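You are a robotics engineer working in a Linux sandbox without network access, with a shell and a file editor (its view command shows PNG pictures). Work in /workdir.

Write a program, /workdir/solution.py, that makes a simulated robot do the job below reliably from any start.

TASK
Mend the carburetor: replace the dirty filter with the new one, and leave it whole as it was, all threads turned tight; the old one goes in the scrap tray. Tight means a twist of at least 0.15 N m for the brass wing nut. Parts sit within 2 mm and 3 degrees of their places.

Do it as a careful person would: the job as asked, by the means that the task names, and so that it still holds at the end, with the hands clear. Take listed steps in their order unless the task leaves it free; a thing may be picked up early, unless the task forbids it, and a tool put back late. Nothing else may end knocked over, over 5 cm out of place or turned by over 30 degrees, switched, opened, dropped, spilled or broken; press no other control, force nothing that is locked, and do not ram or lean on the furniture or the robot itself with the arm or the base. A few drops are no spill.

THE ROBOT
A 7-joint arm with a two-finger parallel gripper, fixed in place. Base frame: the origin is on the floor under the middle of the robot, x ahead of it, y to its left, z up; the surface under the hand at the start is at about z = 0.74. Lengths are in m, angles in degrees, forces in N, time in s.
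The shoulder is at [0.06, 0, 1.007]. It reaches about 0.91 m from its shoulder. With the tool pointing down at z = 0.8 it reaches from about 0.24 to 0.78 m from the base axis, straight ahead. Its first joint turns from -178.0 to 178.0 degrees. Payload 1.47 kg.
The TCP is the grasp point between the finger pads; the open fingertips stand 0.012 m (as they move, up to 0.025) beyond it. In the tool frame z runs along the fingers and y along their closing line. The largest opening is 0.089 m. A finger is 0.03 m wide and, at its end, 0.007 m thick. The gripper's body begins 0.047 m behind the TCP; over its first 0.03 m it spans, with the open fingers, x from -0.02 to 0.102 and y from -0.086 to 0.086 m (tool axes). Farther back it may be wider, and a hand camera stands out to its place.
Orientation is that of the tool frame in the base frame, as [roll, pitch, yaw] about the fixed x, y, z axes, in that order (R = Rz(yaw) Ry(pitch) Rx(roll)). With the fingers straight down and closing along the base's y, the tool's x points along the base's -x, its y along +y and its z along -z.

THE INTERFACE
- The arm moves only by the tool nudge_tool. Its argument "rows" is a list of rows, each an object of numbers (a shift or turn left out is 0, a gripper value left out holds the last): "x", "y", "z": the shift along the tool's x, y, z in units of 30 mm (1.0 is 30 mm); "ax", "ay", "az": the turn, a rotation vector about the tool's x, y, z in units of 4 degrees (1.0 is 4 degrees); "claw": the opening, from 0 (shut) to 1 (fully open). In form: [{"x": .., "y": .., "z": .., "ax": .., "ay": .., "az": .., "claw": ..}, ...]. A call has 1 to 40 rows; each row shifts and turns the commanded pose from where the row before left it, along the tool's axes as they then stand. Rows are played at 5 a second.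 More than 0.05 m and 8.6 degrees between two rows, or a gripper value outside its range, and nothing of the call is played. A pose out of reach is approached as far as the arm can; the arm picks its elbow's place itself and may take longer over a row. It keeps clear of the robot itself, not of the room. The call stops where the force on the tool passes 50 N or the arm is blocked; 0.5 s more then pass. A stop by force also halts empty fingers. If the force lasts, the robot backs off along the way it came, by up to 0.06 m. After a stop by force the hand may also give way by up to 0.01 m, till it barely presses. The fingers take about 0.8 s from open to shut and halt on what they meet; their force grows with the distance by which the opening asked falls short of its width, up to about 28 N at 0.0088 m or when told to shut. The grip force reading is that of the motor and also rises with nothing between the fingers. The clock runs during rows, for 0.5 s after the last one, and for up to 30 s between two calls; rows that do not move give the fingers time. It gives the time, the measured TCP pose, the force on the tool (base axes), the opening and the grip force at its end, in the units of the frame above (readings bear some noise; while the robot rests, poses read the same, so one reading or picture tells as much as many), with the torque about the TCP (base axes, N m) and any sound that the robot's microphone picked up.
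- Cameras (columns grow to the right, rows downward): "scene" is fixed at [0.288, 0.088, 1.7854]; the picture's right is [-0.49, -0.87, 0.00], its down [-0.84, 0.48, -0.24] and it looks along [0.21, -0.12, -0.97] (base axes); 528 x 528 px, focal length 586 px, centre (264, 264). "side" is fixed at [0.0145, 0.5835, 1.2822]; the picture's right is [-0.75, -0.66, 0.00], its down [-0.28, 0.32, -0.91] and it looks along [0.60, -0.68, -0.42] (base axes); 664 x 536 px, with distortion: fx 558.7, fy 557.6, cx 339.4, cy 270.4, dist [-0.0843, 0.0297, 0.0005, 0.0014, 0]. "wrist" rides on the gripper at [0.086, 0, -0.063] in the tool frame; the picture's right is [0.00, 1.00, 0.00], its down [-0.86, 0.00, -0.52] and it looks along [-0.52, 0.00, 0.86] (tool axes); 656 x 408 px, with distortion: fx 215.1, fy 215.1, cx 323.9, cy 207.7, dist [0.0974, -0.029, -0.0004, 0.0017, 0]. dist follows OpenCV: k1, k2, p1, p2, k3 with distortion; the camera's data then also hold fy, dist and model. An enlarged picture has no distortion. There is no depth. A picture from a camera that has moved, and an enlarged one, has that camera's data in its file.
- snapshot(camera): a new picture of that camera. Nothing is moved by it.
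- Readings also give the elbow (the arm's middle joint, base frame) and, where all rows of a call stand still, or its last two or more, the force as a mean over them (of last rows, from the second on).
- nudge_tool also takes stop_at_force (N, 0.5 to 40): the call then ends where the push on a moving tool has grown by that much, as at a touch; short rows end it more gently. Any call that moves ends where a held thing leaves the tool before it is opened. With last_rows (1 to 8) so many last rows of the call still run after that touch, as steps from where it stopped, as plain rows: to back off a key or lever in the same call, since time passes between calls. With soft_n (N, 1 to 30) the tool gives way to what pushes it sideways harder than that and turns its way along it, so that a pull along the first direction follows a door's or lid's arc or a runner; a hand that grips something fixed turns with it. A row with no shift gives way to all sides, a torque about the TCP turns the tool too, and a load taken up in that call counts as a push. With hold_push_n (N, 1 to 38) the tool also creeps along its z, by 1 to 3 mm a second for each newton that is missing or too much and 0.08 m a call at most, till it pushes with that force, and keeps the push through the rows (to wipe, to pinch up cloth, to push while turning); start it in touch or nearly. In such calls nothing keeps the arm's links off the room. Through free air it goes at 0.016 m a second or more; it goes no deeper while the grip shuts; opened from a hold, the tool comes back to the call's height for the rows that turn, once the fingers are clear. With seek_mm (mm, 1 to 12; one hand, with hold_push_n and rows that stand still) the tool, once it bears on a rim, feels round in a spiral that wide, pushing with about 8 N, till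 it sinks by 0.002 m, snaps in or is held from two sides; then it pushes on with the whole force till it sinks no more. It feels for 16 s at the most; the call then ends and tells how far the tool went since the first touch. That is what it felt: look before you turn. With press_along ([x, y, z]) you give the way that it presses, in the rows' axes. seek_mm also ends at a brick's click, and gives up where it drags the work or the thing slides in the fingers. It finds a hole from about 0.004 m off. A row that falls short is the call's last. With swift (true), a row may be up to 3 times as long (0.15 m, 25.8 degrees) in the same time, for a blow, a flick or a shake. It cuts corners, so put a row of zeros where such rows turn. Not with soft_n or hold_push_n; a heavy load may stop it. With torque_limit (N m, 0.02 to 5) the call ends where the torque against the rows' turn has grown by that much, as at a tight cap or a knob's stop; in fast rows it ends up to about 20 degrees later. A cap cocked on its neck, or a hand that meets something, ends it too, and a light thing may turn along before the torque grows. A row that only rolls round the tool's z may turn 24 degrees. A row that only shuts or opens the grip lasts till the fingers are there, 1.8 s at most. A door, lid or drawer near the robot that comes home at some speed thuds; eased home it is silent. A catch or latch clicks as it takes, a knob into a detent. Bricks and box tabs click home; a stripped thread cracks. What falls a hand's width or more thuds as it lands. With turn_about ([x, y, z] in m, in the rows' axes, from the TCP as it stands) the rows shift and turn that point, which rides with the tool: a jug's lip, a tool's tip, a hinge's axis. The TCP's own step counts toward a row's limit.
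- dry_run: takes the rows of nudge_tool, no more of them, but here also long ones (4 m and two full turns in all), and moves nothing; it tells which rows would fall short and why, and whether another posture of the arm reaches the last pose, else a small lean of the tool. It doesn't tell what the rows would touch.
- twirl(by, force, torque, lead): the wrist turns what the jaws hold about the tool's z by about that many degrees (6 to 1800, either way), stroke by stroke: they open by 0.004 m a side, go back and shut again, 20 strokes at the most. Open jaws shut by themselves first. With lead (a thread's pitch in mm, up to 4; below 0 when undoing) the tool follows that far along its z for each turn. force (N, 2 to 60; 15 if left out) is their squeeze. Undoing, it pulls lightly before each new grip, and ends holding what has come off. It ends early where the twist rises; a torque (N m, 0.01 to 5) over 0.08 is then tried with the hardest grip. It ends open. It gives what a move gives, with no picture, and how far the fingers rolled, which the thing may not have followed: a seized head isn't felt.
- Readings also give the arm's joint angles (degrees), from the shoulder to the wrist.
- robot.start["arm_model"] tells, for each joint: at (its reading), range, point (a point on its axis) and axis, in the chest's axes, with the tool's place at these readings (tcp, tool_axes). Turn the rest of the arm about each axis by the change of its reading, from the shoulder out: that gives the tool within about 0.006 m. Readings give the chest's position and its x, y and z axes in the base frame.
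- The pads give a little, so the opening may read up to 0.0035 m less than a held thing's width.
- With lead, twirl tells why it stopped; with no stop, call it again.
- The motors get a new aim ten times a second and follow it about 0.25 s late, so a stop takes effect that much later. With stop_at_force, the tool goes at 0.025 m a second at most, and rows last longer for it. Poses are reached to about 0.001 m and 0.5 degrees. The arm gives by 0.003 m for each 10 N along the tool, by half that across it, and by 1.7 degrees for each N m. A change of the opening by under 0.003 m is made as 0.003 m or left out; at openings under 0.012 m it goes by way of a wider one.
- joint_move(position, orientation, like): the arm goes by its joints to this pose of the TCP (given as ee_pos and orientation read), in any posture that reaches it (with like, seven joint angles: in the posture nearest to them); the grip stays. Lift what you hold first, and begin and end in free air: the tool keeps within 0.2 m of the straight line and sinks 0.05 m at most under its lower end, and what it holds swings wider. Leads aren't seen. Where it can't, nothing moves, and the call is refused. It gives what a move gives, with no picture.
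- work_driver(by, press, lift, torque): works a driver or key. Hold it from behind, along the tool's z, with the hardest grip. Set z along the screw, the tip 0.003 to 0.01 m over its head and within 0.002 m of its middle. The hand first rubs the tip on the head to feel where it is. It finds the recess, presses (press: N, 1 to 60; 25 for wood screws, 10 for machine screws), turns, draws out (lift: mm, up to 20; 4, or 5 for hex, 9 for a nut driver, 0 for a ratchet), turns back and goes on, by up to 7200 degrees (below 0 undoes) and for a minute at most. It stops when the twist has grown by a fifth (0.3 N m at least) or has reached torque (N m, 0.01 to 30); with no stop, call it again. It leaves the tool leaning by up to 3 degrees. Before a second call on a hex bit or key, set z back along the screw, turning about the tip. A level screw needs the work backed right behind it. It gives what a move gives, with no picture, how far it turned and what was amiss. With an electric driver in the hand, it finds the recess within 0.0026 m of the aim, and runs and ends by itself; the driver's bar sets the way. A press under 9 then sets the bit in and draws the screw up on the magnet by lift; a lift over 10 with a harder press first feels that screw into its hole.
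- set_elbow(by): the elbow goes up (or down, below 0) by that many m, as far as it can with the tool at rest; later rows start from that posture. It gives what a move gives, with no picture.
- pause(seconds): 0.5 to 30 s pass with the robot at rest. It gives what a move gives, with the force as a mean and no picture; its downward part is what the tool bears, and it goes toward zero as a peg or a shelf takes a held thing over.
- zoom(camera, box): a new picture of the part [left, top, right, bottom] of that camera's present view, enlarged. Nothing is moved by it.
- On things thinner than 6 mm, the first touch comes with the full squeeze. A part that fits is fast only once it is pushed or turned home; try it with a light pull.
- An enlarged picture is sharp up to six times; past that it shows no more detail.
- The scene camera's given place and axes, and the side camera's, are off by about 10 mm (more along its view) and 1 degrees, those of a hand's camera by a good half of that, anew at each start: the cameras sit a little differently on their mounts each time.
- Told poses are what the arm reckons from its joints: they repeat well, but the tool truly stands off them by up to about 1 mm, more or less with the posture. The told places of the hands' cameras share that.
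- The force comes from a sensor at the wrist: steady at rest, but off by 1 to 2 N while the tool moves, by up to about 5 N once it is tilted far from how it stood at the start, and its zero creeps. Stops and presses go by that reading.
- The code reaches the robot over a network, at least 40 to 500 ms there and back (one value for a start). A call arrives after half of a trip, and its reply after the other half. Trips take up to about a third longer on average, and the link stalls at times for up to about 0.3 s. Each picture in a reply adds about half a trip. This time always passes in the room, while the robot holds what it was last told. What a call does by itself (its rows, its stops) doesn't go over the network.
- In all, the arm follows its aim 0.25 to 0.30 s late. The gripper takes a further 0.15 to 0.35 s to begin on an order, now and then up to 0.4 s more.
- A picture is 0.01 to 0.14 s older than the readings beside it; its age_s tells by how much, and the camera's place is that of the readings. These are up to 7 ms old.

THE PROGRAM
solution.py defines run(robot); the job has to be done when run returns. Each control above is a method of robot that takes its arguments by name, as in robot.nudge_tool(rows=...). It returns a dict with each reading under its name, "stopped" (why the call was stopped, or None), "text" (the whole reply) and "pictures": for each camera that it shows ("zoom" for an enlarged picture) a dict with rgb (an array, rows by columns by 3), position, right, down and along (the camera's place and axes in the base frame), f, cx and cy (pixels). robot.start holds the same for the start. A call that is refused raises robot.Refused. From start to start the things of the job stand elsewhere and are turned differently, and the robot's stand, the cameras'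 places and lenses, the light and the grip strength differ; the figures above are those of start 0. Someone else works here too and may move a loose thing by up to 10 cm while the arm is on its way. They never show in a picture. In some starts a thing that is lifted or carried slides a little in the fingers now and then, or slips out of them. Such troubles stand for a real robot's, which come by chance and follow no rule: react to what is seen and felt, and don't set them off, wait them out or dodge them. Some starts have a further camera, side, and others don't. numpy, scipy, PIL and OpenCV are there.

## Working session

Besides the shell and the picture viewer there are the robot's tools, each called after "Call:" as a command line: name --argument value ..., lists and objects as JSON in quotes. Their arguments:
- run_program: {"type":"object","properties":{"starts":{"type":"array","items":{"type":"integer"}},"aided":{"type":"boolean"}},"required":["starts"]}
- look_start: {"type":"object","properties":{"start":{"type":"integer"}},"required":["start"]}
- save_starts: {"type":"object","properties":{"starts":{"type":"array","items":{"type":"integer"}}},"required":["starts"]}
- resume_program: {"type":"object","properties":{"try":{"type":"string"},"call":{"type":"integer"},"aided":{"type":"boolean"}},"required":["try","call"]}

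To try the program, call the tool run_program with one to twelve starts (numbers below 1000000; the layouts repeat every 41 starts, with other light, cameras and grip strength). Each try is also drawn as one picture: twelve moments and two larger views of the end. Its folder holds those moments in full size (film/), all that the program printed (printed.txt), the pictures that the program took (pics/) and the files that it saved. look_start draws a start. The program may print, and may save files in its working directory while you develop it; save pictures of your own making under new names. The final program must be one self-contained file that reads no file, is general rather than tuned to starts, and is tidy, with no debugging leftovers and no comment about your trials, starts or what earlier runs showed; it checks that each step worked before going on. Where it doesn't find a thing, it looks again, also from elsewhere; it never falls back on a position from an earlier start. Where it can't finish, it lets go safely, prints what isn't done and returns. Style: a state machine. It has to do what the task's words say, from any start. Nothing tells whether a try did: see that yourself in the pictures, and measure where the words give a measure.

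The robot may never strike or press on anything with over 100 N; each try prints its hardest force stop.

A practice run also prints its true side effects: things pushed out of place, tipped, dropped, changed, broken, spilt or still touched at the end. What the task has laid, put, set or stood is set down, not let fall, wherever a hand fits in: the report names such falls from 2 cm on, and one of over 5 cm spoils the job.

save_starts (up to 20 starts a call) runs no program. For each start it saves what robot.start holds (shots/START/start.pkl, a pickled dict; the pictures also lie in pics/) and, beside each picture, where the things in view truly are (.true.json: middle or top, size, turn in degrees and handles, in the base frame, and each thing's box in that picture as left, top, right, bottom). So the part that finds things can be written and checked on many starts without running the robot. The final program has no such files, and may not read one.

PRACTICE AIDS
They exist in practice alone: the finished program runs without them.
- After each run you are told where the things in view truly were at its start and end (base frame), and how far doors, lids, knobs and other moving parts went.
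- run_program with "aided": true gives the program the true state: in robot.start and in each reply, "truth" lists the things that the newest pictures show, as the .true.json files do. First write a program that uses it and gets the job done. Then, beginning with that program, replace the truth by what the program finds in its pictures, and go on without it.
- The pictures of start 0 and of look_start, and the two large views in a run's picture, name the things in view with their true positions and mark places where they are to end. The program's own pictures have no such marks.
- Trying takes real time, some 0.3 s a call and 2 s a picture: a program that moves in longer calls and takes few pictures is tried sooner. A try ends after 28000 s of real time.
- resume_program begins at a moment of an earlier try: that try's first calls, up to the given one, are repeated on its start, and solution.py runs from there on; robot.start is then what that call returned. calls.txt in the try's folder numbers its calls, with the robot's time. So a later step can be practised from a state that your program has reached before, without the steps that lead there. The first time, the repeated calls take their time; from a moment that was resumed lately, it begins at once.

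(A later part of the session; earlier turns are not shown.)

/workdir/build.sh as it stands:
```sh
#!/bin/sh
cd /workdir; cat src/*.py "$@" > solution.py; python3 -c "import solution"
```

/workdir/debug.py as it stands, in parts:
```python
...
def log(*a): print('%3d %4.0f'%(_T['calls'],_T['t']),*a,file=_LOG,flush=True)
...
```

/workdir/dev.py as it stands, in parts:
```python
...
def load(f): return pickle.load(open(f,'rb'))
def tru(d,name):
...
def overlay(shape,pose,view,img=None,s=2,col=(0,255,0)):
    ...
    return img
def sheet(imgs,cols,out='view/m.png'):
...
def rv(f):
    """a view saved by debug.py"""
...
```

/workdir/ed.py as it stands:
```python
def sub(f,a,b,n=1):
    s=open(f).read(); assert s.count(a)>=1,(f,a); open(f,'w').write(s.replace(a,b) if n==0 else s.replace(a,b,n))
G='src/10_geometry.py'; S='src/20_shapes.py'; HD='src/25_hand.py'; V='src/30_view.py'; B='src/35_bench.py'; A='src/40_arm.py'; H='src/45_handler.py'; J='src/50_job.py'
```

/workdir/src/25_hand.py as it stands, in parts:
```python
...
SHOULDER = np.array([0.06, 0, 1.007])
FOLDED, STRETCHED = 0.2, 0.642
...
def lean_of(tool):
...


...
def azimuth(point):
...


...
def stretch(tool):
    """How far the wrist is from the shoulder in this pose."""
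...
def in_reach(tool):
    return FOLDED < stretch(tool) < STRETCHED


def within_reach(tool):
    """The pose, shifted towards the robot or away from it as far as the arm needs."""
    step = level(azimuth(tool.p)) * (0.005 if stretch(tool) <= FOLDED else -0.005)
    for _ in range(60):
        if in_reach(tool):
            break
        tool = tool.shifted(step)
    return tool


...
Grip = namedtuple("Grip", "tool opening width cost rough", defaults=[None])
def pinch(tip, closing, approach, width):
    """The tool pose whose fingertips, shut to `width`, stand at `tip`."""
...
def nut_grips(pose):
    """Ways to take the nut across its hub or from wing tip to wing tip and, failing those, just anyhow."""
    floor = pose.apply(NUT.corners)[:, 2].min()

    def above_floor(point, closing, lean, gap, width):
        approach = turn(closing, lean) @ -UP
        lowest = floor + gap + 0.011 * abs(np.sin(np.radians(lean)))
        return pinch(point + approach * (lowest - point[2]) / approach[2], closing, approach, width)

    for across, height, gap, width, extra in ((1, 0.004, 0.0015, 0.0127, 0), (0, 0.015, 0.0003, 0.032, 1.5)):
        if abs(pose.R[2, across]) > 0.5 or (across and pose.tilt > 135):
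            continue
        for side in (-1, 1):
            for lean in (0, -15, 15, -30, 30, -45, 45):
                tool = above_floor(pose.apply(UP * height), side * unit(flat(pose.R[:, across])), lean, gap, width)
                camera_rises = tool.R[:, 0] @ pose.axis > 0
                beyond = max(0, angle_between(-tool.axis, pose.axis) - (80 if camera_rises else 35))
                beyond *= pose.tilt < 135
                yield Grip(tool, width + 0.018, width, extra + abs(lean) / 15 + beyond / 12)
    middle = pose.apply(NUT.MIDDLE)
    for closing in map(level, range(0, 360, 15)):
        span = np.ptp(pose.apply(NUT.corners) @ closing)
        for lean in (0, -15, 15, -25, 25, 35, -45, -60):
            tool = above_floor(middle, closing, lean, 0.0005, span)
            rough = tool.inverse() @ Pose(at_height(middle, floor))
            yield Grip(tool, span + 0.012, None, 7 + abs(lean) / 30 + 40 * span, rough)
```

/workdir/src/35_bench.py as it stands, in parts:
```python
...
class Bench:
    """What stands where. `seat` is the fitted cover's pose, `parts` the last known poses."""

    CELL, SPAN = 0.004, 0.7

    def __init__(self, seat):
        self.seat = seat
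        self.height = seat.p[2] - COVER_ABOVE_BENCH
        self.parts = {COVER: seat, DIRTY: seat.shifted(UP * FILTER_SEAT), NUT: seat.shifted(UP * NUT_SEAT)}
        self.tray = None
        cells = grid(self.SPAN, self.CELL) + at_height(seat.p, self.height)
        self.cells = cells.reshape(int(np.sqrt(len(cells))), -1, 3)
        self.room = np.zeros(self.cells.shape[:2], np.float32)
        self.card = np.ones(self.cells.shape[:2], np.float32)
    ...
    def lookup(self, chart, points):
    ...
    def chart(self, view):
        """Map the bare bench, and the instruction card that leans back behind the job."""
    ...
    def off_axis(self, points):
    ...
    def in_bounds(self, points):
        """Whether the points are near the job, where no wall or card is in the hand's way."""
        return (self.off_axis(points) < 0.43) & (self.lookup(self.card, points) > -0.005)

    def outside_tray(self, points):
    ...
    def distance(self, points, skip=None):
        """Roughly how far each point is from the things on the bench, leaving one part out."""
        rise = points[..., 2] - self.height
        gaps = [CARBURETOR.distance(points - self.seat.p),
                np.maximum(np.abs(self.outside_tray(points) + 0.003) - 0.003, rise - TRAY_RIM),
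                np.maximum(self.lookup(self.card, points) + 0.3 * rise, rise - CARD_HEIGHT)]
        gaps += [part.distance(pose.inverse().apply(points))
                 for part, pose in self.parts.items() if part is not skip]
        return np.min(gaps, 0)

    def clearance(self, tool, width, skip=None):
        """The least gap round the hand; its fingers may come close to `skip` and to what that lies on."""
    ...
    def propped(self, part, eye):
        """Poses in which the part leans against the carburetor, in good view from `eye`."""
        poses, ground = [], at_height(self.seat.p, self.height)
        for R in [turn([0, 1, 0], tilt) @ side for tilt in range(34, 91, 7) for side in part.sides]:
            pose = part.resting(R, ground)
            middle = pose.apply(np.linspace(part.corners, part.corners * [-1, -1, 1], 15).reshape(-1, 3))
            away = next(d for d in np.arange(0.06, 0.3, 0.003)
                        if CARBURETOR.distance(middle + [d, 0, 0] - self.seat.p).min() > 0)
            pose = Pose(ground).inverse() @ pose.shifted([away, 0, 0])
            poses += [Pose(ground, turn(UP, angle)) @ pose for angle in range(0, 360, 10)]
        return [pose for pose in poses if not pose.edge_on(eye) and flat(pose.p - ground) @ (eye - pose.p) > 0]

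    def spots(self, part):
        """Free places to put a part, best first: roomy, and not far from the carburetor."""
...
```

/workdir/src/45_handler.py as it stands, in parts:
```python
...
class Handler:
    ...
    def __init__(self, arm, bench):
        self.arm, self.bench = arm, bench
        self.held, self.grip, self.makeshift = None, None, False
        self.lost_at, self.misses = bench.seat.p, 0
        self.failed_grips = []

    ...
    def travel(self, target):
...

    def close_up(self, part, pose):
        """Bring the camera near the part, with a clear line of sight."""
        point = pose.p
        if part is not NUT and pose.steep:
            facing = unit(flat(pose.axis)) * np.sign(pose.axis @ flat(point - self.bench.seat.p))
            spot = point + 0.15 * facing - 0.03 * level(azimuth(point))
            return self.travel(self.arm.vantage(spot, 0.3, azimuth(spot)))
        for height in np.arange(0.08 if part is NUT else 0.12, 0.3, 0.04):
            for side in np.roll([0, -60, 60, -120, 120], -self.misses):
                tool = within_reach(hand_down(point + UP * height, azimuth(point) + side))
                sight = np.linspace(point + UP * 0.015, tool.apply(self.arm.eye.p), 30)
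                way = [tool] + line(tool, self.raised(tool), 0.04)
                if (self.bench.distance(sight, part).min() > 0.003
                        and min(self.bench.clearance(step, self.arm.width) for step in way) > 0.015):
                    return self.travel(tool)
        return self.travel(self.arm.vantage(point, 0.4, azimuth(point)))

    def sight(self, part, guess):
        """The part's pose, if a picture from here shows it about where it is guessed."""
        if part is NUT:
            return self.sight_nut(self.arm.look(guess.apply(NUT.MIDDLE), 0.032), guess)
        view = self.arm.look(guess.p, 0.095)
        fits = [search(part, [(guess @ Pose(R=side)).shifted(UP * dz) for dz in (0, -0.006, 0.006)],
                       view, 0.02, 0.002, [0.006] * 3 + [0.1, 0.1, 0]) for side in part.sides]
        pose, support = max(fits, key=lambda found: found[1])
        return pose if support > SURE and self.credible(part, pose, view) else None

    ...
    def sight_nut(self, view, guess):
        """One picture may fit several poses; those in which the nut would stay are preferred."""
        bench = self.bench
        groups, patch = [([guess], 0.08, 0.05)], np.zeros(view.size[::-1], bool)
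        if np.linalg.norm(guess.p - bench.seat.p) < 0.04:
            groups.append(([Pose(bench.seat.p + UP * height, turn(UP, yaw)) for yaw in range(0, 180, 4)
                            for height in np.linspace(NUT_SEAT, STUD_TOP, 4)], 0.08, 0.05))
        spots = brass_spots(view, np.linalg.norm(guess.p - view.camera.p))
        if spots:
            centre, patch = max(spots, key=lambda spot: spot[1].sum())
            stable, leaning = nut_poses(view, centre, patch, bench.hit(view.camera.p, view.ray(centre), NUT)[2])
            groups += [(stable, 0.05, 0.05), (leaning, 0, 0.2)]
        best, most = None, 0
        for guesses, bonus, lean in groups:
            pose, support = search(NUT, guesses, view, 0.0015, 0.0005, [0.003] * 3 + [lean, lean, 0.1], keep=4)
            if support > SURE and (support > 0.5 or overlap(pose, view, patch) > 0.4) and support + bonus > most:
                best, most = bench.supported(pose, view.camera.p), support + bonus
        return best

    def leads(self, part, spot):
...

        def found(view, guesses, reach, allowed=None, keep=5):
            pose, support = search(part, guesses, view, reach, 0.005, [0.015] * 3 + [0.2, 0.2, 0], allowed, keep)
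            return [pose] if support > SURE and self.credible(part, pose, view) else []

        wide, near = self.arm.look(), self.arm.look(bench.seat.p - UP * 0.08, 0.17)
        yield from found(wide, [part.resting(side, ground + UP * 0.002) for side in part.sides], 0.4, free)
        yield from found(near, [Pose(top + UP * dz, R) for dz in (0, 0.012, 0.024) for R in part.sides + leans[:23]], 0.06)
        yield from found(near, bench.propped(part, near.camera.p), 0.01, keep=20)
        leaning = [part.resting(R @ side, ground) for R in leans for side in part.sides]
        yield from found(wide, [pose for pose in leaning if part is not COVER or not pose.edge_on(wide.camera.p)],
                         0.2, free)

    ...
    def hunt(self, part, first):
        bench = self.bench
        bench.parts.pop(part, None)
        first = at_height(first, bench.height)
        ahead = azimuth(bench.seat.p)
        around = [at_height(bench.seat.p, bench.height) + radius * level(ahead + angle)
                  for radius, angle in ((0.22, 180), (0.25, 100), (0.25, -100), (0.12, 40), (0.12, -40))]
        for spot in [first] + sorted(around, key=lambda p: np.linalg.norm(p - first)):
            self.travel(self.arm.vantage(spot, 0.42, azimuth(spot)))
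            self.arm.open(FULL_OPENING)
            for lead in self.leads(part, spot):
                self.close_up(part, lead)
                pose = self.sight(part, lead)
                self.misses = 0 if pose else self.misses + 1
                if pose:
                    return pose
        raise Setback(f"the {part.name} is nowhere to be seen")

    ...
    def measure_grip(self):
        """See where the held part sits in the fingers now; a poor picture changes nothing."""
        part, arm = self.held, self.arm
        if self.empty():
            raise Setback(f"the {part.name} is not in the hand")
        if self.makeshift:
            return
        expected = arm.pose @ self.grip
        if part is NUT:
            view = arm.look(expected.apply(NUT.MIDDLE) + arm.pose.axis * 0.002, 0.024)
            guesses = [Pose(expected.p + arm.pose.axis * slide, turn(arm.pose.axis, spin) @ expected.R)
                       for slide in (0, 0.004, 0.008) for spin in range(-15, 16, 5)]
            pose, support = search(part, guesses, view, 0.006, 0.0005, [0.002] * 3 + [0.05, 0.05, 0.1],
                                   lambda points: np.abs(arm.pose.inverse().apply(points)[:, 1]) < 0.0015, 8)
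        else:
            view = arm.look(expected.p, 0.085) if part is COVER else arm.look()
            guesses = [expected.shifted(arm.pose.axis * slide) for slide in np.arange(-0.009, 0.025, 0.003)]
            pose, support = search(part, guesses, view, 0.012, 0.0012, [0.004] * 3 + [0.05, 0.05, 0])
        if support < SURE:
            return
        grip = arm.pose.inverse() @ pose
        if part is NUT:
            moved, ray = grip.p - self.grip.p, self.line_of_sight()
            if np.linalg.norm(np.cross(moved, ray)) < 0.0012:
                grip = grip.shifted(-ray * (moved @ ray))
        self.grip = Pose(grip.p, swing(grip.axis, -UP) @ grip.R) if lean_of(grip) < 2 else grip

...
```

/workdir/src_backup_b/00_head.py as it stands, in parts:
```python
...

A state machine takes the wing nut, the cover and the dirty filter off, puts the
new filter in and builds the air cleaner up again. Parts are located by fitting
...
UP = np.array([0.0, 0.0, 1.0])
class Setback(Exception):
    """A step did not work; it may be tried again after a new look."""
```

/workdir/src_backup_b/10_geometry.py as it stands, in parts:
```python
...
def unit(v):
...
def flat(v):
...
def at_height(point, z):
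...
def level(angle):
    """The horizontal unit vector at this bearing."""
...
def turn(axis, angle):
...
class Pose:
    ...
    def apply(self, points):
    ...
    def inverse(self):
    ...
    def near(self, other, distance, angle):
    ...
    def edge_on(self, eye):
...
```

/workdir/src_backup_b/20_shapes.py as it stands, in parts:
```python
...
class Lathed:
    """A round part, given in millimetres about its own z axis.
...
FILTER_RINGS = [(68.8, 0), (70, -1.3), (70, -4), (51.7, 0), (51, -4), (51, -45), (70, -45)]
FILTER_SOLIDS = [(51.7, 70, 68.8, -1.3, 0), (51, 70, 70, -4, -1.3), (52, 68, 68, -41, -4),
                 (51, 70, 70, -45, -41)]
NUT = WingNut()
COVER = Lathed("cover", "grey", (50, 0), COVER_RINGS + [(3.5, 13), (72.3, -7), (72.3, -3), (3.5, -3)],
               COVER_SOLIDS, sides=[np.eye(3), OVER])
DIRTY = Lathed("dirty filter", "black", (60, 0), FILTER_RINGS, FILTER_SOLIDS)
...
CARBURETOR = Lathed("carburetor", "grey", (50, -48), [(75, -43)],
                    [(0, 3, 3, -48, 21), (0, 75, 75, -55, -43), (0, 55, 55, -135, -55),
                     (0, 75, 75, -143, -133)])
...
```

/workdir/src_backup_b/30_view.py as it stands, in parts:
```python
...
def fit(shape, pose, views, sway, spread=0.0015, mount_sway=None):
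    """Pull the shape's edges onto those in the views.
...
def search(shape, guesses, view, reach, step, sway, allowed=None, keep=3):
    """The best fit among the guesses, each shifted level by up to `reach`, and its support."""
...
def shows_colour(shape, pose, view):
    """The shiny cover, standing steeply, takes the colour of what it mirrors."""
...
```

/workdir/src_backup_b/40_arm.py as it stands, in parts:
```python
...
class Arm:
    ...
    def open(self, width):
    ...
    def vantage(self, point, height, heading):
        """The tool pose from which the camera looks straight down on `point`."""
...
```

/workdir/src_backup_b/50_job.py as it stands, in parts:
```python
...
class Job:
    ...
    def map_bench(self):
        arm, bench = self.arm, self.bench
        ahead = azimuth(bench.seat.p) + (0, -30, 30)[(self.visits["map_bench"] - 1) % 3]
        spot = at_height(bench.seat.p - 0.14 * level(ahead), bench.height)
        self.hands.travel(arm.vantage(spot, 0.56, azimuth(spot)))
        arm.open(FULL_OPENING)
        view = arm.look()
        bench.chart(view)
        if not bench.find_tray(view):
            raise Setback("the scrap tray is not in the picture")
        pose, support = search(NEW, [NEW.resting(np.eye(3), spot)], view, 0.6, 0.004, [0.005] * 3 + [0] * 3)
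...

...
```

View /workdir/view/m.png

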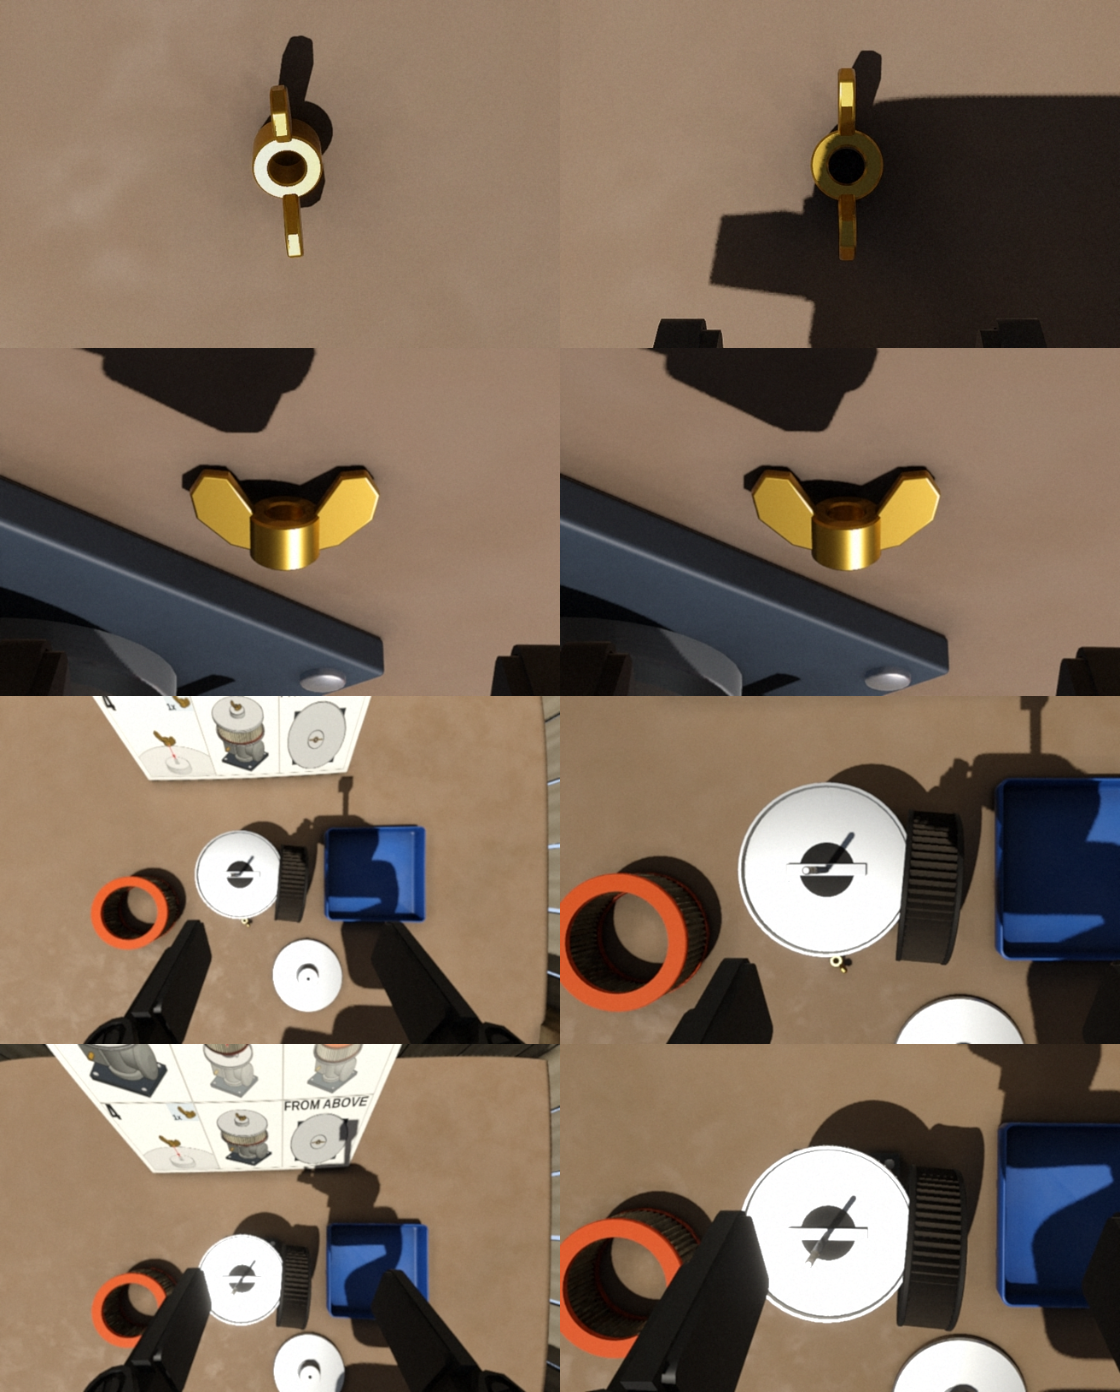

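```bash
cd /workdir && cat > t18.py <<'E'
from dev import *
import re
r='runs/037_start83'
D2=Lathed("dirty filter", "black", (60, 0), FILTER_RINGS, FILTER_SOLIDS, [(68,-41,-4)])
D3=Lathed("dirty filter", "black", (60, 0), [(69.5,-0.5),(70,-4),(51.7,0),(51,-4),(70,-41),(51,-41),(51,-45),(70,-45)], FILTER_SOLIDS, [(68,-41,-4)])
imgs=[]
fs=[f for f in sorted(glob.glob(r+'/v*.pkl')) if 305<int(f[-7:-4])<355]
for f in fs:
    v,d,t=rv(f); o=tru(d,'dirty filter')
    if not o: continue
    out=[]
    for P in (DIRTY,D2,D3):
        best=None
        for s in (1,-1):
          for yaw in (-10,-5,0,5,10):
            R=turn(UP,yaw)@turn([1,0,0],90*s)
            g=Pose(np.array(o['centre'])+R[:,2]*0.0225,R)
            p,sup=fit(P,g,[v],[0.004]*3+[0.1,0.1,0.1],0.002)
            if best is None or sup>best[1]: best=(p,sup)
        out.append('%.2f %s'%(best[1],np.round((best[0].apply(UP*-0.0225)-o['centre'])*1000)))
    print(f[-7:-4],v.camera.p,'edge_on',best[0].edge_on(v.camera.p),out,shows_colour(DIRTY,best[0],v))
    if v.dist is None and len(imgs)<6: imgs.append(overlay(D3,best[0],v,s=1))
sheet(imgs,2)
E
python3 t18.py
```

```text
308 [0.69 0.   1.15] edge_on True ['0.45 [-2. -1. -5.]', '0.45 [ 0. -0. -2.]', '0.46 [ 0. -1. -2.]'] True
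309 [0.69 0.   1.15] edge_on True ['0.48 [ 0. -0. -4.]', '0.48 [ 1. -0. -3.]', '0.46 [-0. -0. -2.]'] True
313 [0.79 0.01 1.15] edge_on True ['0.39 [ 2. -2.  2.]', '0.41 [ 1. -2.  2.]', '0.34 [ 1. -2.  0.]'] True
314 [0.79 0.01 1.15] edge_on True ['0.38 [-1. -0. -4.]', '0.39 [-1. -2. -2.]', '0.37 [-0. -0. -1.]'] True
317 [ 0.9  -0.12  1.1 ] edge_on True ['0.44 [ 0. -1. -2.]', '0.43 [ 0. -1. -2.]', '0.43 [-1. -1. -3.]'] False
321 [0.77 0.16 1.15] edge_on False ['0.32 [-1. -3. -4.]', '0.33 [-0. -2. -3.]', '0.32 [-1. -2. -3.]'] True
322 [0.77 0.16 1.15] edge_on False ['0.32 [-1. -2. -4.]', '0.31 [-1. -1. -4.]', '0.34 [-1. -1. -4.]'] True
326 [0.71 0.23 0.94] edge_on False ['0.00 [0. 0. 0.]', '0.00 [0. 0. 0.]', '0.00 [0. 0. 0.]'] False
332 [0.65 0.35 0.99] edge_on False ['0.00 [0. 0. 0.]', '0.00 [0. 0. 0.]', '0.00 [0. 0. 0.]'] False
337 [ 0.67 -0.17  1.15] edge_on False ['0.52 [ 1.  2. -5.]', '0.51 [ 1.  2. -5.]', '0.45 [ 1.  2. -5.]'] True
338 [ 0.67 -0.17  1.15] edge_on False ['0.51 [ 0.  2. -4.]', '0.51 [ 0.  2. -4.]', '0.47 [ 0.  2. -4.]'] True
342 [0.47 0.05 1.15] edge_on True ['0.38 [ 1. -4. -2.]', '0.39 [ 0. -4. -0.]', '0.35 [-1. -2.  0.]'] True
343 [0.47 0.05 1.15] edge_on True ['0.36 [ 2. -0. -3.]', '0.35 [ 1. -0. -2.]', '0.33 [-0. -1. -1.]'] True
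347 [ 0.43 -0.12  0.95] edge_on False ['0.53 [-0.  2.  1.]', '0.55 [-0.  2.  1.]', '0.42 [-1.  1.  2.]'] False
352 [0.61 0.31 1.15] edge_on False ['0.34 [ 0.  2. -1.]', '0.35 [ 0.  2. -1.]', '0.28 [-1. -2. -1.]'] True
353 [0.61 0.31 1.15] edge_on False ['0.30 [ 1. -2. -5.]', '0.30 [ 1. -2. -5.]', '0.24 [-1.  0.  1.]'] True
```

View /workdir/view/m.png

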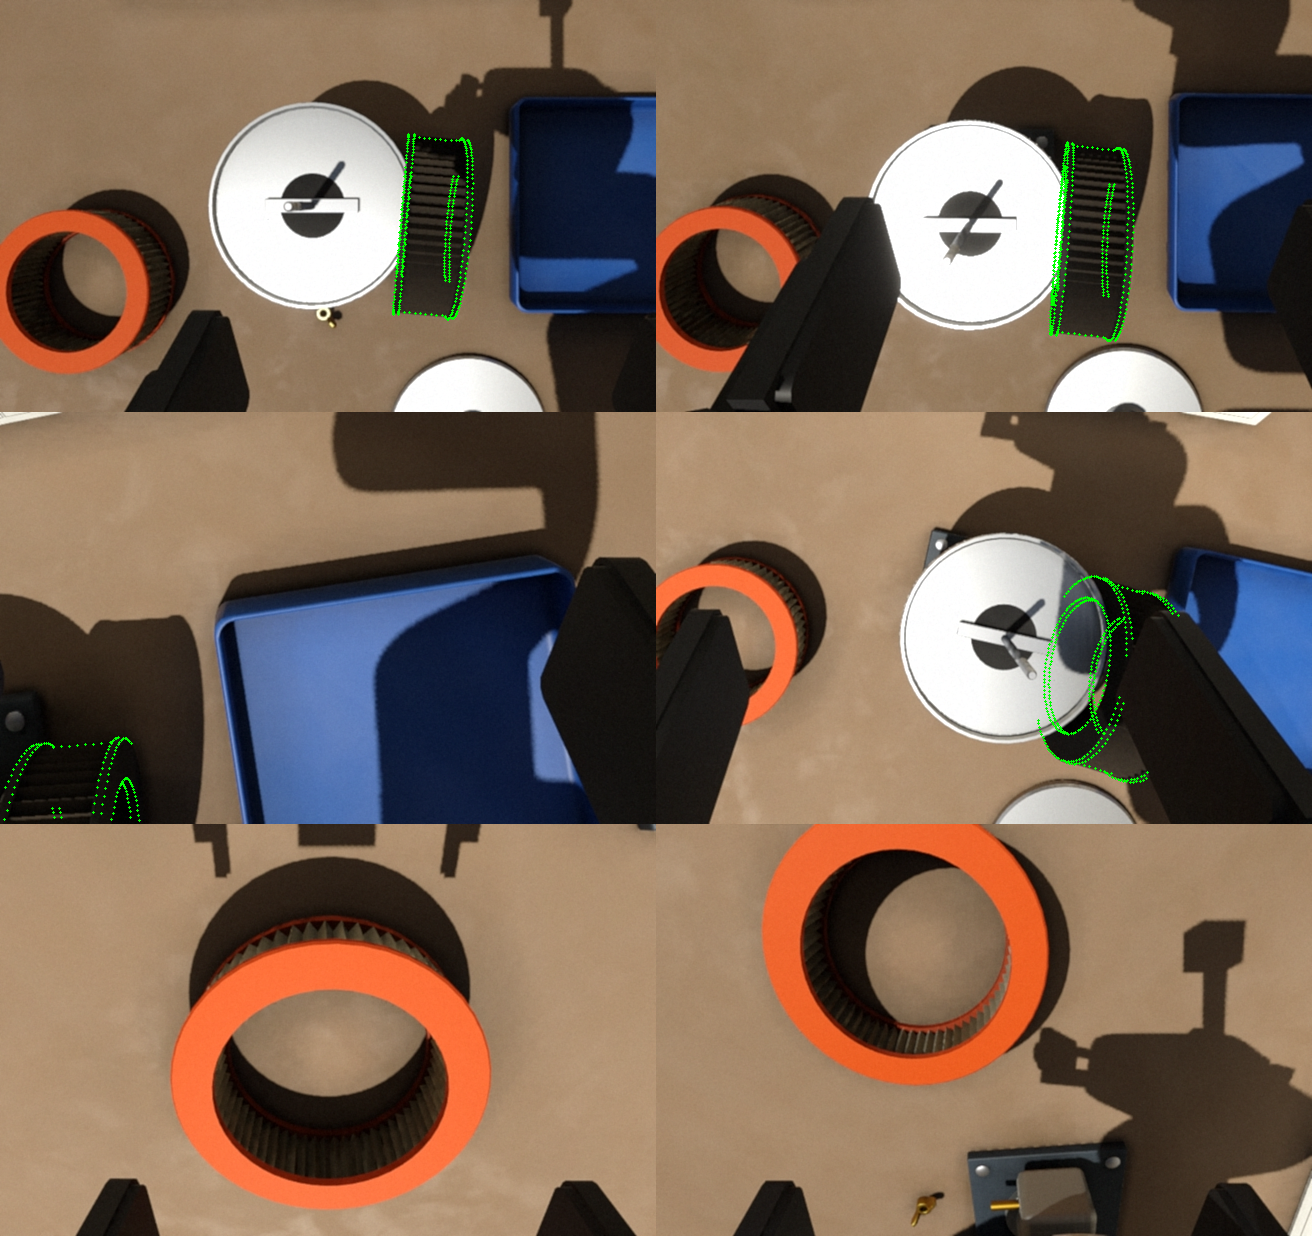

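```bash
cd /workdir && python3 - <<'E'
from ed import *
sub(HD,'''    return FOLDED < stretch(tool) < STRETCHED
''','''    return FOLDED < stretch(tool) < STRETCHED and np.linalg.norm(flat(tool.p - SHOULDER)) > FOLDED
''')
sub(HD,'(0.005 if stretch(tool) <= FOLDED else -0.005)','(0.005 if stretch(tool) < STRETCHED else -0.005)')
sub(B,'''        return [pose for pose in poses if not pose.edge_on(eye) and flat(pose.p - ground) @ (eye - pose.p) > 0]
''','''        return [pose for pose in poses
                if part is not COVER or (not pose.edge_on(eye) and flat(pose.p - ground) @ (eye - pose.p) > 0)]
''')
sub(B,'"""Poses in which the part leans against the carburetor, in good view from `eye`."""','"""Poses in which the part leans against the carburetor; of the thin cover, those that face `eye`."""')
sub(H,'bench.propped(part, near.camera.p), 0.01, keep=20)','bench.propped(part, near.camera.p), 0.015, keep=20)')
sub(H,'''        groups, patch = [([guess], 0.08, 0.05)], np.zeros(view.size[::-1], bool)
''','''        end_on = abs(guess.axis @ unit(guess.p - view.camera.p)) > 0.96
        groups, patch = [([guess], 0.2 if end_on else 0.08, 0.05)], np.zeros(view.size[::-1], bool)
''')
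sub(H,'''"""One picture may fit several poses; those in which the nut would stay are preferred."""''','''"""One picture may fit several poses: the guess, and those in which the nut would stay, are preferred."""''')
sub(HD,'''    def above_floor(point, closing, lean, gap, width):
        approach = turn(closing, lean) @ -UP
        lowest = floor + gap + 0.011 * abs(np.sin(np.radians(lean)))
        return pinch(point + approach * (lowest - point[2]) / approach[2], closing, approach, width)
''','''    def above_floor(point, closing, lean, gap, width, bite=0.004):
        """Leaning fingers go forward, so that `point` lies by `bite` within their low corner."""
        approach, slant = turn(closing, lean) @ -UP, np.radians(abs(lean))
        depth = (point[2] - floor - gap - 0.011 * np.sin(slant)) / np.cos(slant)
        forward = np.clip((bite - depth) / np.sin(slant), 0, 0.007) if lean else 0
        return pinch(point + approach * depth + unit(flat(approach)) * forward, closing, approach, width)
''')
sub(HD,'''        for lean in (0, -15, 15, -25, 25, 35, -45, -60):
            tool = above_floor(middle, closing, lean, 0.0005, span)
            rough = tool.inverse() @ Pose(at_height(middle, floor))
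            yield Grip(tool, span + 0.012, None, 7 + abs(lean) / 30 + 40 * span, rough)
''','''        for lean, bite in product((0, -15, 15, -25, 25, 35, -45, -60), (0.004, 0.001)):
            tool = above_floor(middle, closing, lean, 0.0005, span, bite)
            rough = tool.inverse() @ Pose(at_height(middle, floor))
            yield Grip(tool, span + 0.012, None, 9 - 500 * bite + abs(lean) / 30 + 40 * span, rough)
''')
E
python3 - <<'E'
import os; os.chdir('/workdir')
import sys; sys.path.insert(0,'/workdir')
from dev import *
r='runs/037_start83'
b=Bench(Pose([0.6905,0.070,0.8833]))
for n in (309,314,338,343):
    v,d,t=rv(f'{r}/v{n}.pkl'); o=tru(d,'dirty filter'); t0=time.time()
    p,s=search(DIRTY,b.propped(DIRTY,v.camera.p),v,0.015,0.005,[0.015]*3+[0.2,0.2,0],None,20)
    print(n,'%.2f'%s,(p.apply(UP*-0.0225)-o['centre'])*1000,p.tilt,shows_colour(DIRTY,p,v),time.time()-t0)
# upright nut grips: how do leaning hub grips change
nut=Pose([0.5,0,0.74])
for g in list(nut_grips(nut))[:7]:
    print('lean %.0f'%lean_of(g.tool),(g.tool.inverse().apply(nut.apply(UP*0.004)))*1000,g.cost)
E
```

```text
309 0.33 [  9.43 -15.9    6.  ] 79.13680576674307 True 1.7902207374572754
314 0.35 [ 14.07 -16.36   5.37] 76.85262666964773 True 1.6829311847686768
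338 0.28 [-76.37 145.15  12.49] 56.31010510940268 False 1.608156681060791
343 0.41 [135.68  52.41  -0.83] 48.04555160645977 False 1.6200222969055176
lean 0 [ 0.   0.  22.5] 0.0
lean 15 [ 6.76  0.   23.55] 1.0
lean 15 [-6.76  0.   23.55] 1.0
lean 30 [ 6.06  0.   24.96] 2.0
lean 30 [-6.06  0.   24.96] 2.0
lean 45 [ 4.95  0.   27.51] 3.833333333333334
lean 45 [-4.95  0.   27.51] 3.0
```

```bash
cd /workdir && python3 - <<'E'
from ed import *
sub(H,'[0.006] * 3 + [0.1, 0.1, 0]) for side','[0.006] * 3 + [0.1] * 3) for side')
sub(H,'[0.015] * 3 + [0.2, 0.2, 0], allowed','[0.015] * 3 + [0.2] * 3, allowed')
sub(H,'0.0012, [0.004] * 3 + [0.05, 0.05, 0])','0.0012, [0.004] * 3 + [0.05] * 3)')
E
python3 - <<'E'
import os; os.chdir('/workdir')
import sys; sys.path.insert(0,'/workdir')
from dev import *
r='runs/037_start83'
b=Bench(Pose([0.6905,0.070,0.8833]))
for n in (309,314,338,343):
    v,d,t=rv(f'{r}/v{n}.pkl'); o=tru(d,'dirty filter'); t0=time.time()
    p,s=search(DIRTY,b.propped(DIRTY,v.camera.p),v,0.015,0.005,[0.015]*3+[0.2]*3,None,20)
    print(n,'%.2f'%s,(p.apply(UP*-0.0225)-o['centre'])*1000,p.tilt,shows_colour(DIRTY,p,v),time.time()-t0)
    P=b.propped(DIRTY,v.camera.p)
    k=min(P,key=lambda p:np.linalg.norm(p.apply(UP*-0.0225)-o['centre'])+abs(p.tilt-90)*0.002)
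    p,s=search(DIRTY,[k],v,0.015,0.005,[0.015]*3+[0.2]*3,None,20)
    print('   nearest',(k.apply(UP*-0.0225)-o['centre'])*1000,k.tilt,'%.2f'%s,(p.apply(UP*-0.0225)-o['centre'])*1000,p.tilt)
E
```

```text
309 0.47 [-0.11 -0.29 -3.57] 89.83855937710773 True 1.8980450630187988
   nearest [-0.43 -9.02  0.3 ] 89.99999999999999 0.31 [ 6.02 -0.83  7.35] 89.83105389537084
314 0.35 [ 14.41 -16.24   5.83] 76.98863131436417 True 1.865813970565796
   nearest [-0.43 -9.02  0.3 ] 89.99999999999999 0.33 [-1.8  -3.11 -1.83] 86.95858079201257
338 0.43 [ 0.06  1.74 -6.01] 89.48798016967118 True 1.843764066696167
   nearest [-0.43 -9.02  0.3 ] 89.99999999999999 0.43 [ 0.06  1.74 -6.01] 89.48798016967118
343 0.40 [134.96  49.1   -0.75] 48.00986684466477 False 1.835350513458252
   nearest [-0.43 -9.02  0.3 ] 89.99999999999999 0.33 [ 10.22 -10.01  -4.13] 86.98222592067964
```

```bash
cd /workdir && cat > t19.py <<'E'
from dev import *
import re
imgs=[]
for r in ['runs/037_start63','runs/037_start83','runs/036_start87','runs/037_start69']:
    L=open(r+'/log.txt').read()
    n=int(re.search(r'(\d+) +\d+ +find_tray',L)[1]); v,d,t=rv(r+'/v%03d.pkl'%n)
    seat=np.array(re.search(r'seat \[(.*?)\]',L)[1].split(),float)/1000
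    b=Bench(Pose(seat)); b.chart(v)
    m=np.dstack([np.clip(b.room*2000,0,255),(b.card<0)*255,(np.abs(b.off_axis(b.cells)-0.43)<0.003)*255+(np.abs(np.linalg.norm(flat(b.cells),axis=-1)-0.78)<0.003)*255]).astype(np.uint8)
    imgs+= [cv2.resize(v.rgb,(565,351)),np.ascontiguousarray(m.transpose(1,0,2)[::-1,::-1])]
sheet(imgs,2)
E
python3 t19.py
```

```text
(no output)
```

View /workdir/view/m.png

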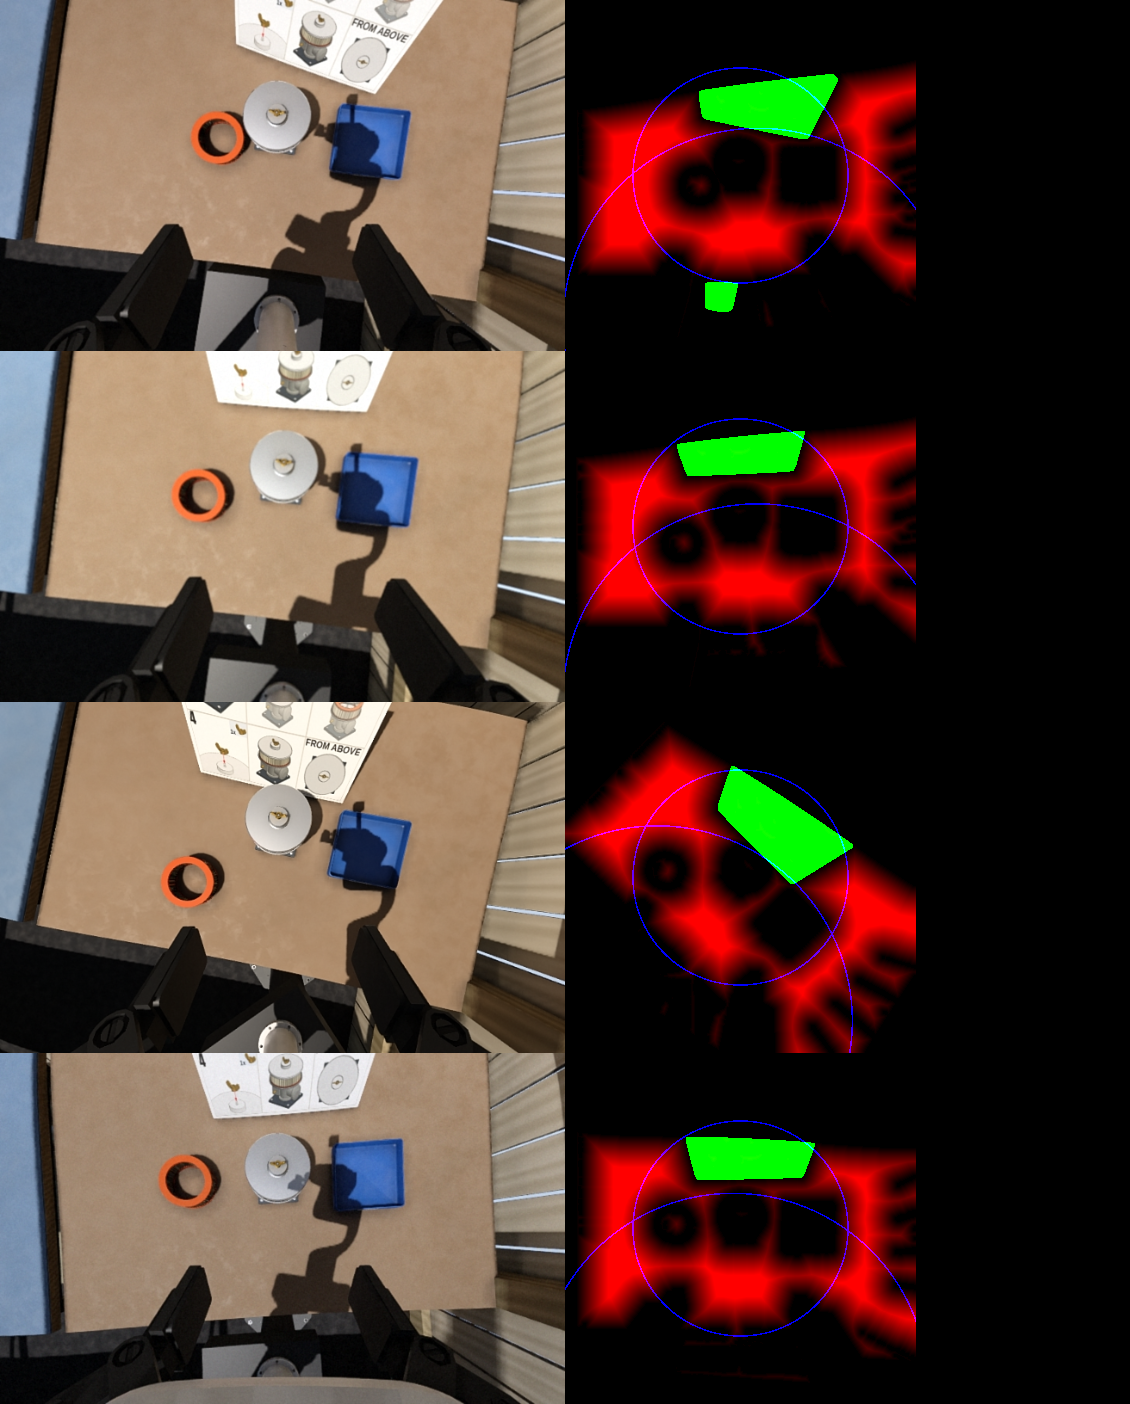

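```bash
cd /workdir && python3 - <<'E'
from ed import *
sub(B,'''    CELL, SPAN = 0.004, 0.7
''','''    CELL, SPAN = 0.004, 0.7
    WALL = 0.6  # the hand stays within this distance of the carburetor
''')
sub(B,'''        return (self.off_axis(points) < 0.43) & (self.lookup(self.card, points) > -0.005)
''','''        return (self.off_axis(points) < self.WALL - 0.06) & (self.lookup(self.card, points) > -0.005)

    def drawn_in(self, point):
        """The nearest place over which the arm can stand and look without coming near a wall."""
        return point - unit(flat(point - self.seat.p)) * max(0, self.off_axis(point) - self.WALL + 0.2)
''')
sub(B,'''        gaps = [CARBURETOR.distance(points - self.seat.p),
''','''        gaps = [CARBURETOR.distance(points - self.seat.p), self.WALL - self.off_axis(points),
''')
sub(H,'''        point = pose.p
        if part is not NUT and pose.steep:
            facing = unit(flat(pose.axis)) * np.sign(pose.axis @ flat(point - self.bench.seat.p))
            spot = point + 0.15 * facing - 0.03 * level(azimuth(point))
            return self.travel(self.arm.vantage(spot, 0.3, azimuth(spot)))
''','''        bench, point = self.bench, pose.p
        if part is not NUT and pose.steep:
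            outward = flat(point - bench.seat.p) * (1 if bench.off_axis(point) < 0.3 else -1)
            facing = unit(flat(pose.axis)) * np.sign(pose.axis @ outward)
            return self.look_down_on(point + 0.15 * facing - 0.03 * level(azimuth(point)), 0.3)
''')
sub(H,'''                if (self.bench.distance(sight, part).min() > 0.003
                        and min(self.bench.clearance(step, self.arm.width) for step in way) > 0.015):
                    return self.travel(tool)
        return self.travel(self.arm.vantage(point, 0.4, azimuth(point)))
''','''                if (bench.distance(sight, part).min() > 0.003
                        and min(bench.clearance(step, self.arm.width) for step in way) > 0.015):
                    return self.travel(tool)
        return self.look_down_on(point, 0.4)
''')
sub(H,'''    def close_up(self, part, pose):''','''    def look_down_on(self, point, height):
        point = self.bench.drawn_in(point)
        self.travel(self.arm.vantage(point, height, azimuth(point)))

    def close_up(self, part, pose):''')
sub(H,'''        ahead = azimuth(bench.seat.p)
        around = [at_height(bench.seat.p, bench.height) + radius * level(ahead + angle)
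                  for radius, angle in ((0.22, 180), (0.25, 100), (0.25, -100), (0.12, 40), (0.12, -40))]
        for spot in [first] + sorted(around, key=lambda p: np.linalg.norm(p - first)):
            self.travel(self.arm.vantage(spot, 0.42, azimuth(spot)))
''','''        ahead, spread = azimuth(bench.seat.p) + (0, 20, -20)[self.hunts % 3], (1, 1.4, 0.6, 1.4)[self.hunts % 4]
        around = [at_height(bench.seat.p, bench.height) + spread * radius * level(ahead + angle)
                  for radius, angle in ((0.22, 180), (0.25, 100), (0.25, -100), (0.12, 40), (0.12, -40))]
        for spot in [first] + sorted(around, key=lambda p: np.linalg.norm(p - first)):
            self.look_down_on(spot, 0.42)
''')
sub(H,'''        raise Setback(f"the {part.name} is nowhere to be seen")''','''        self.hunts += 1
        raise Setback(f"the {part.name} is nowhere to be seen")''')
sub(H,'self.lost_at, self.misses = bench.seat.p, 0','self.lost_at, self.misses, self.hunts = bench.seat.p, 0, 0')
sub(J,'self.hands.travel(arm.vantage(spot, 0.56, azimuth(spot)))','self.hands.look_down_on(spot, 0.56)')
E
ls -d runs/*start29; python3 - <<'E'
import os; os.chdir('/workdir')
import sys; sys.path.insert(0,'/workdir')
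from dev import *
for r in sorted(glob.glob('runs/*start29')): print(r,len(glob.glob(r+'/v*.pkl')),len(glob.glob(r+'/pics/*.png')))
E
cat hook29.py | head -30; cat expo.py | head -30
```

```text
runs/024_start29
runs/030_start29
runs/024_start29 10 14
runs/030_start29 9 13

def run(robot):
    r=_Robot(robot); arm=Arm(r); arm.unwind(); arm.open(FULL_OPENING)
    p=np.array([.59,.17,.883]); ahead=azimuth(p)
    arm.move(arm.vantage(p,0.32,ahead)); arm.look(p,0.12)
    for above, side, inward, sideways in ((0.115, 0, 0.03, 0.04), (0.115, -60, 0.02, -0.04), (0.115, -135, 0, 0),
                                              (0.075, -90, 0, 0), (0.075, 0, 0, 0), (0.075, 90, 0, 0), (0.115, 135, 0, 0)):
        point = p + UP * above - inward * level(ahead) + sideways * level(ahead + 90)
        arm.move(within_reach(hand_down(point, ahead + side)))
        arm.look(p, 0.095)
    arm.move(hand_down(p+UP*0.095,ahead)); arm.look(p+UP*0.02,0.032)
import pickle,glob,numpy as np,os,sys
n=0;out=[]
for s in sorted(map(int,os.listdir('shots'))):
    d=pickle.load(open(f'shots/{s}/start.pkl','rb')); n+=1
    r={k:(round(float((p['rgb'].min(-1)>248).mean()),2),int(np.median(p['rgb']))) for k,p in d['pictures'].items()}
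    if any(v[0]>0.07 or not 90<v[1]<160 for v in r.values()) or len(r)<3 or s%41==29: print(s,s%41,r)
print(n)
```

```bash
cd /workdir && python3 expo.py | grep -v "^[0-9]* [0-9]* {'scene': (0.0[0-6]*, 1[0-5].), 'wrist': (0.0[0-6]*, \(9.\|1[0-5].\))}$" | cut -c1-120; python3 - <<'E'
import os; os.chdir('/workdir')
import sys; sys.path.insert(0,'/workdir')
from dev import *
imgs=[]
for f in sorted(glob.glob('runs/024_start29/v*.pkl'))[:1]+sorted(glob.glob('runs/030_start29/v*.pkl'))[:9]:
    v,d,t=rv(f); imgs.append(cv2.resize(v.rgb,(420,261)))
d=load('shots/29/start.pkl')
for k,p in d['pictures'].items():
    if k!='wrist': imgs.append(cv2.resize(p['rgb'],(300,261)))
sheet(imgs,3)
E
```

```text
1 1 {'scene': (0.11, 135), 'wrist': (0.0, 132), 'side': (0.0, 115)}
15 15 {'scene': (0.0, 118), 'wrist': (0.04, 171), 'side': (0.0, 113)}
29 29 {'scene': (0.01, 127), 'wrist': (0.54, 254), 'side': (0.0, 124)}
49 8 {'scene': (0.0, 119), 'wrist': (0.0, 77), 'side': (0.0, 115)}
58 17 {'scene': (0.13, 152), 'wrist': (0.01, 126), 'side': (0.0, 125)}
70 29 {'scene': (0.01, 126), 'wrist': (0.0, 122), 'side': (0.0, 123)}
82 0 {'scene': (0.09, 138), 'wrist': (0.0, 117), 'side': (0.01, 136)}
89 7 {'scene': (0.12, 136), 'wrist': (0.05, 136), 'side': (0.01, 140)}
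111 29 {'scene': (0.0, 98), 'wrist': (0.0, 125), 'side': (0.0, 115)}
127 4 {'scene': (0.08, 141), 'wrist': (0.0, 119), 'side': (0.0, 122)}
128 5 {'scene': (0.0, 115), 'wrist': (0.04, 65), 'side': (0.0, 128)}
144 21 {'scene': (0.08, 139), 'wrist': (0.02, 119), 'side': (0.0, 129)}
152 29 {'scene': (0.0, 121), 'wrist': (0.0, 113), 'side': (0.0, 106)}
164 0 {'scene': (0.08, 143), 'wrist': (0.0, 121), 'side': (0.06, 145)}
168 4 {'scene': (0.12, 148), 'wrist': (0.0, 120), 'side': (0.0, 130)}
130
```

View /workdir/view/m.png

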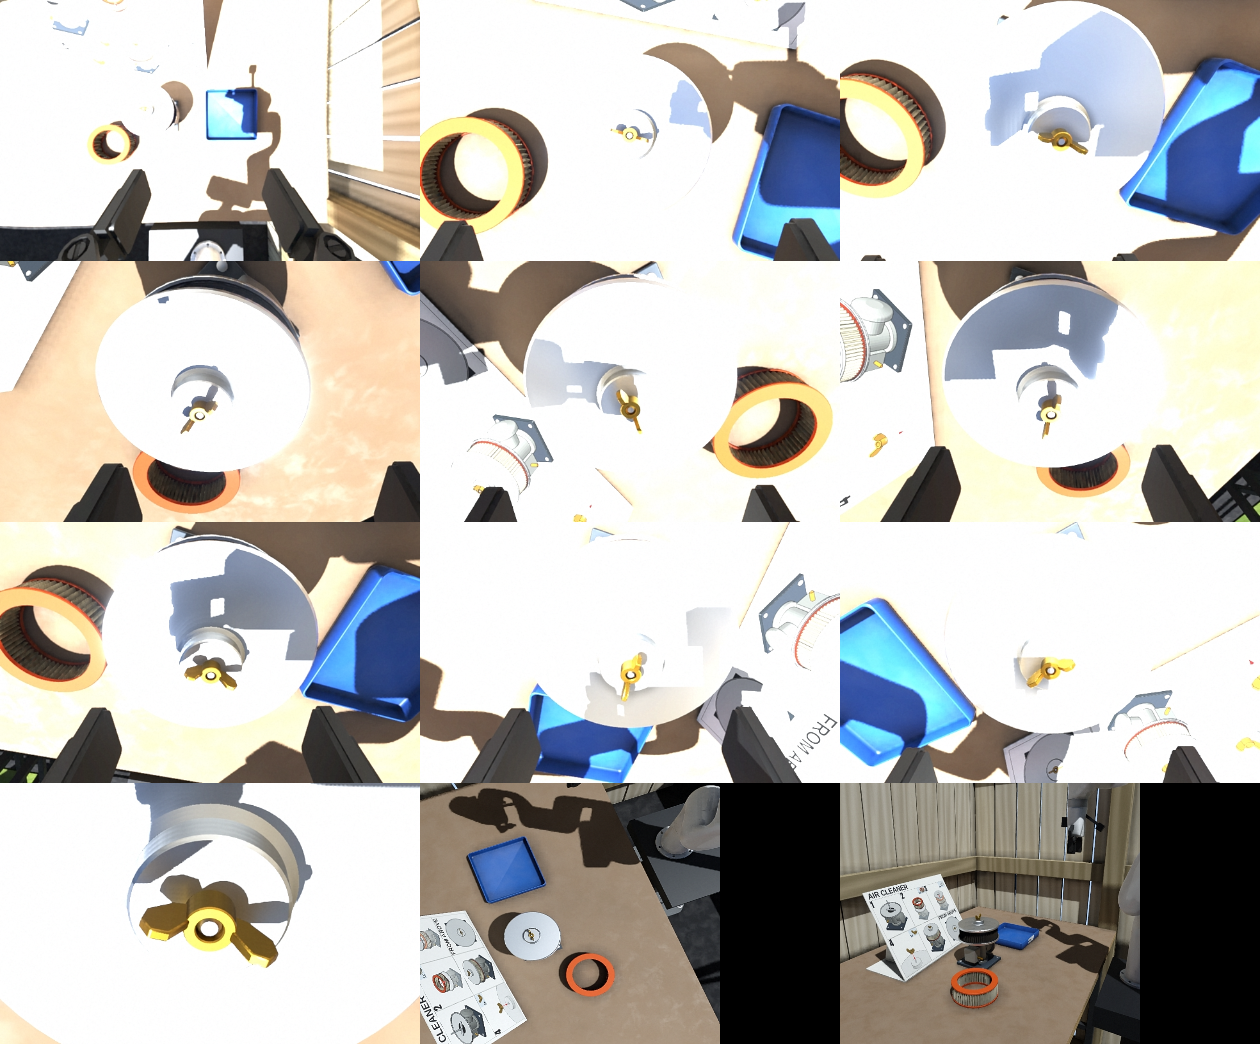

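```bash
cd /workdir && ./build.sh debug.py
```

```text
(no output)
```

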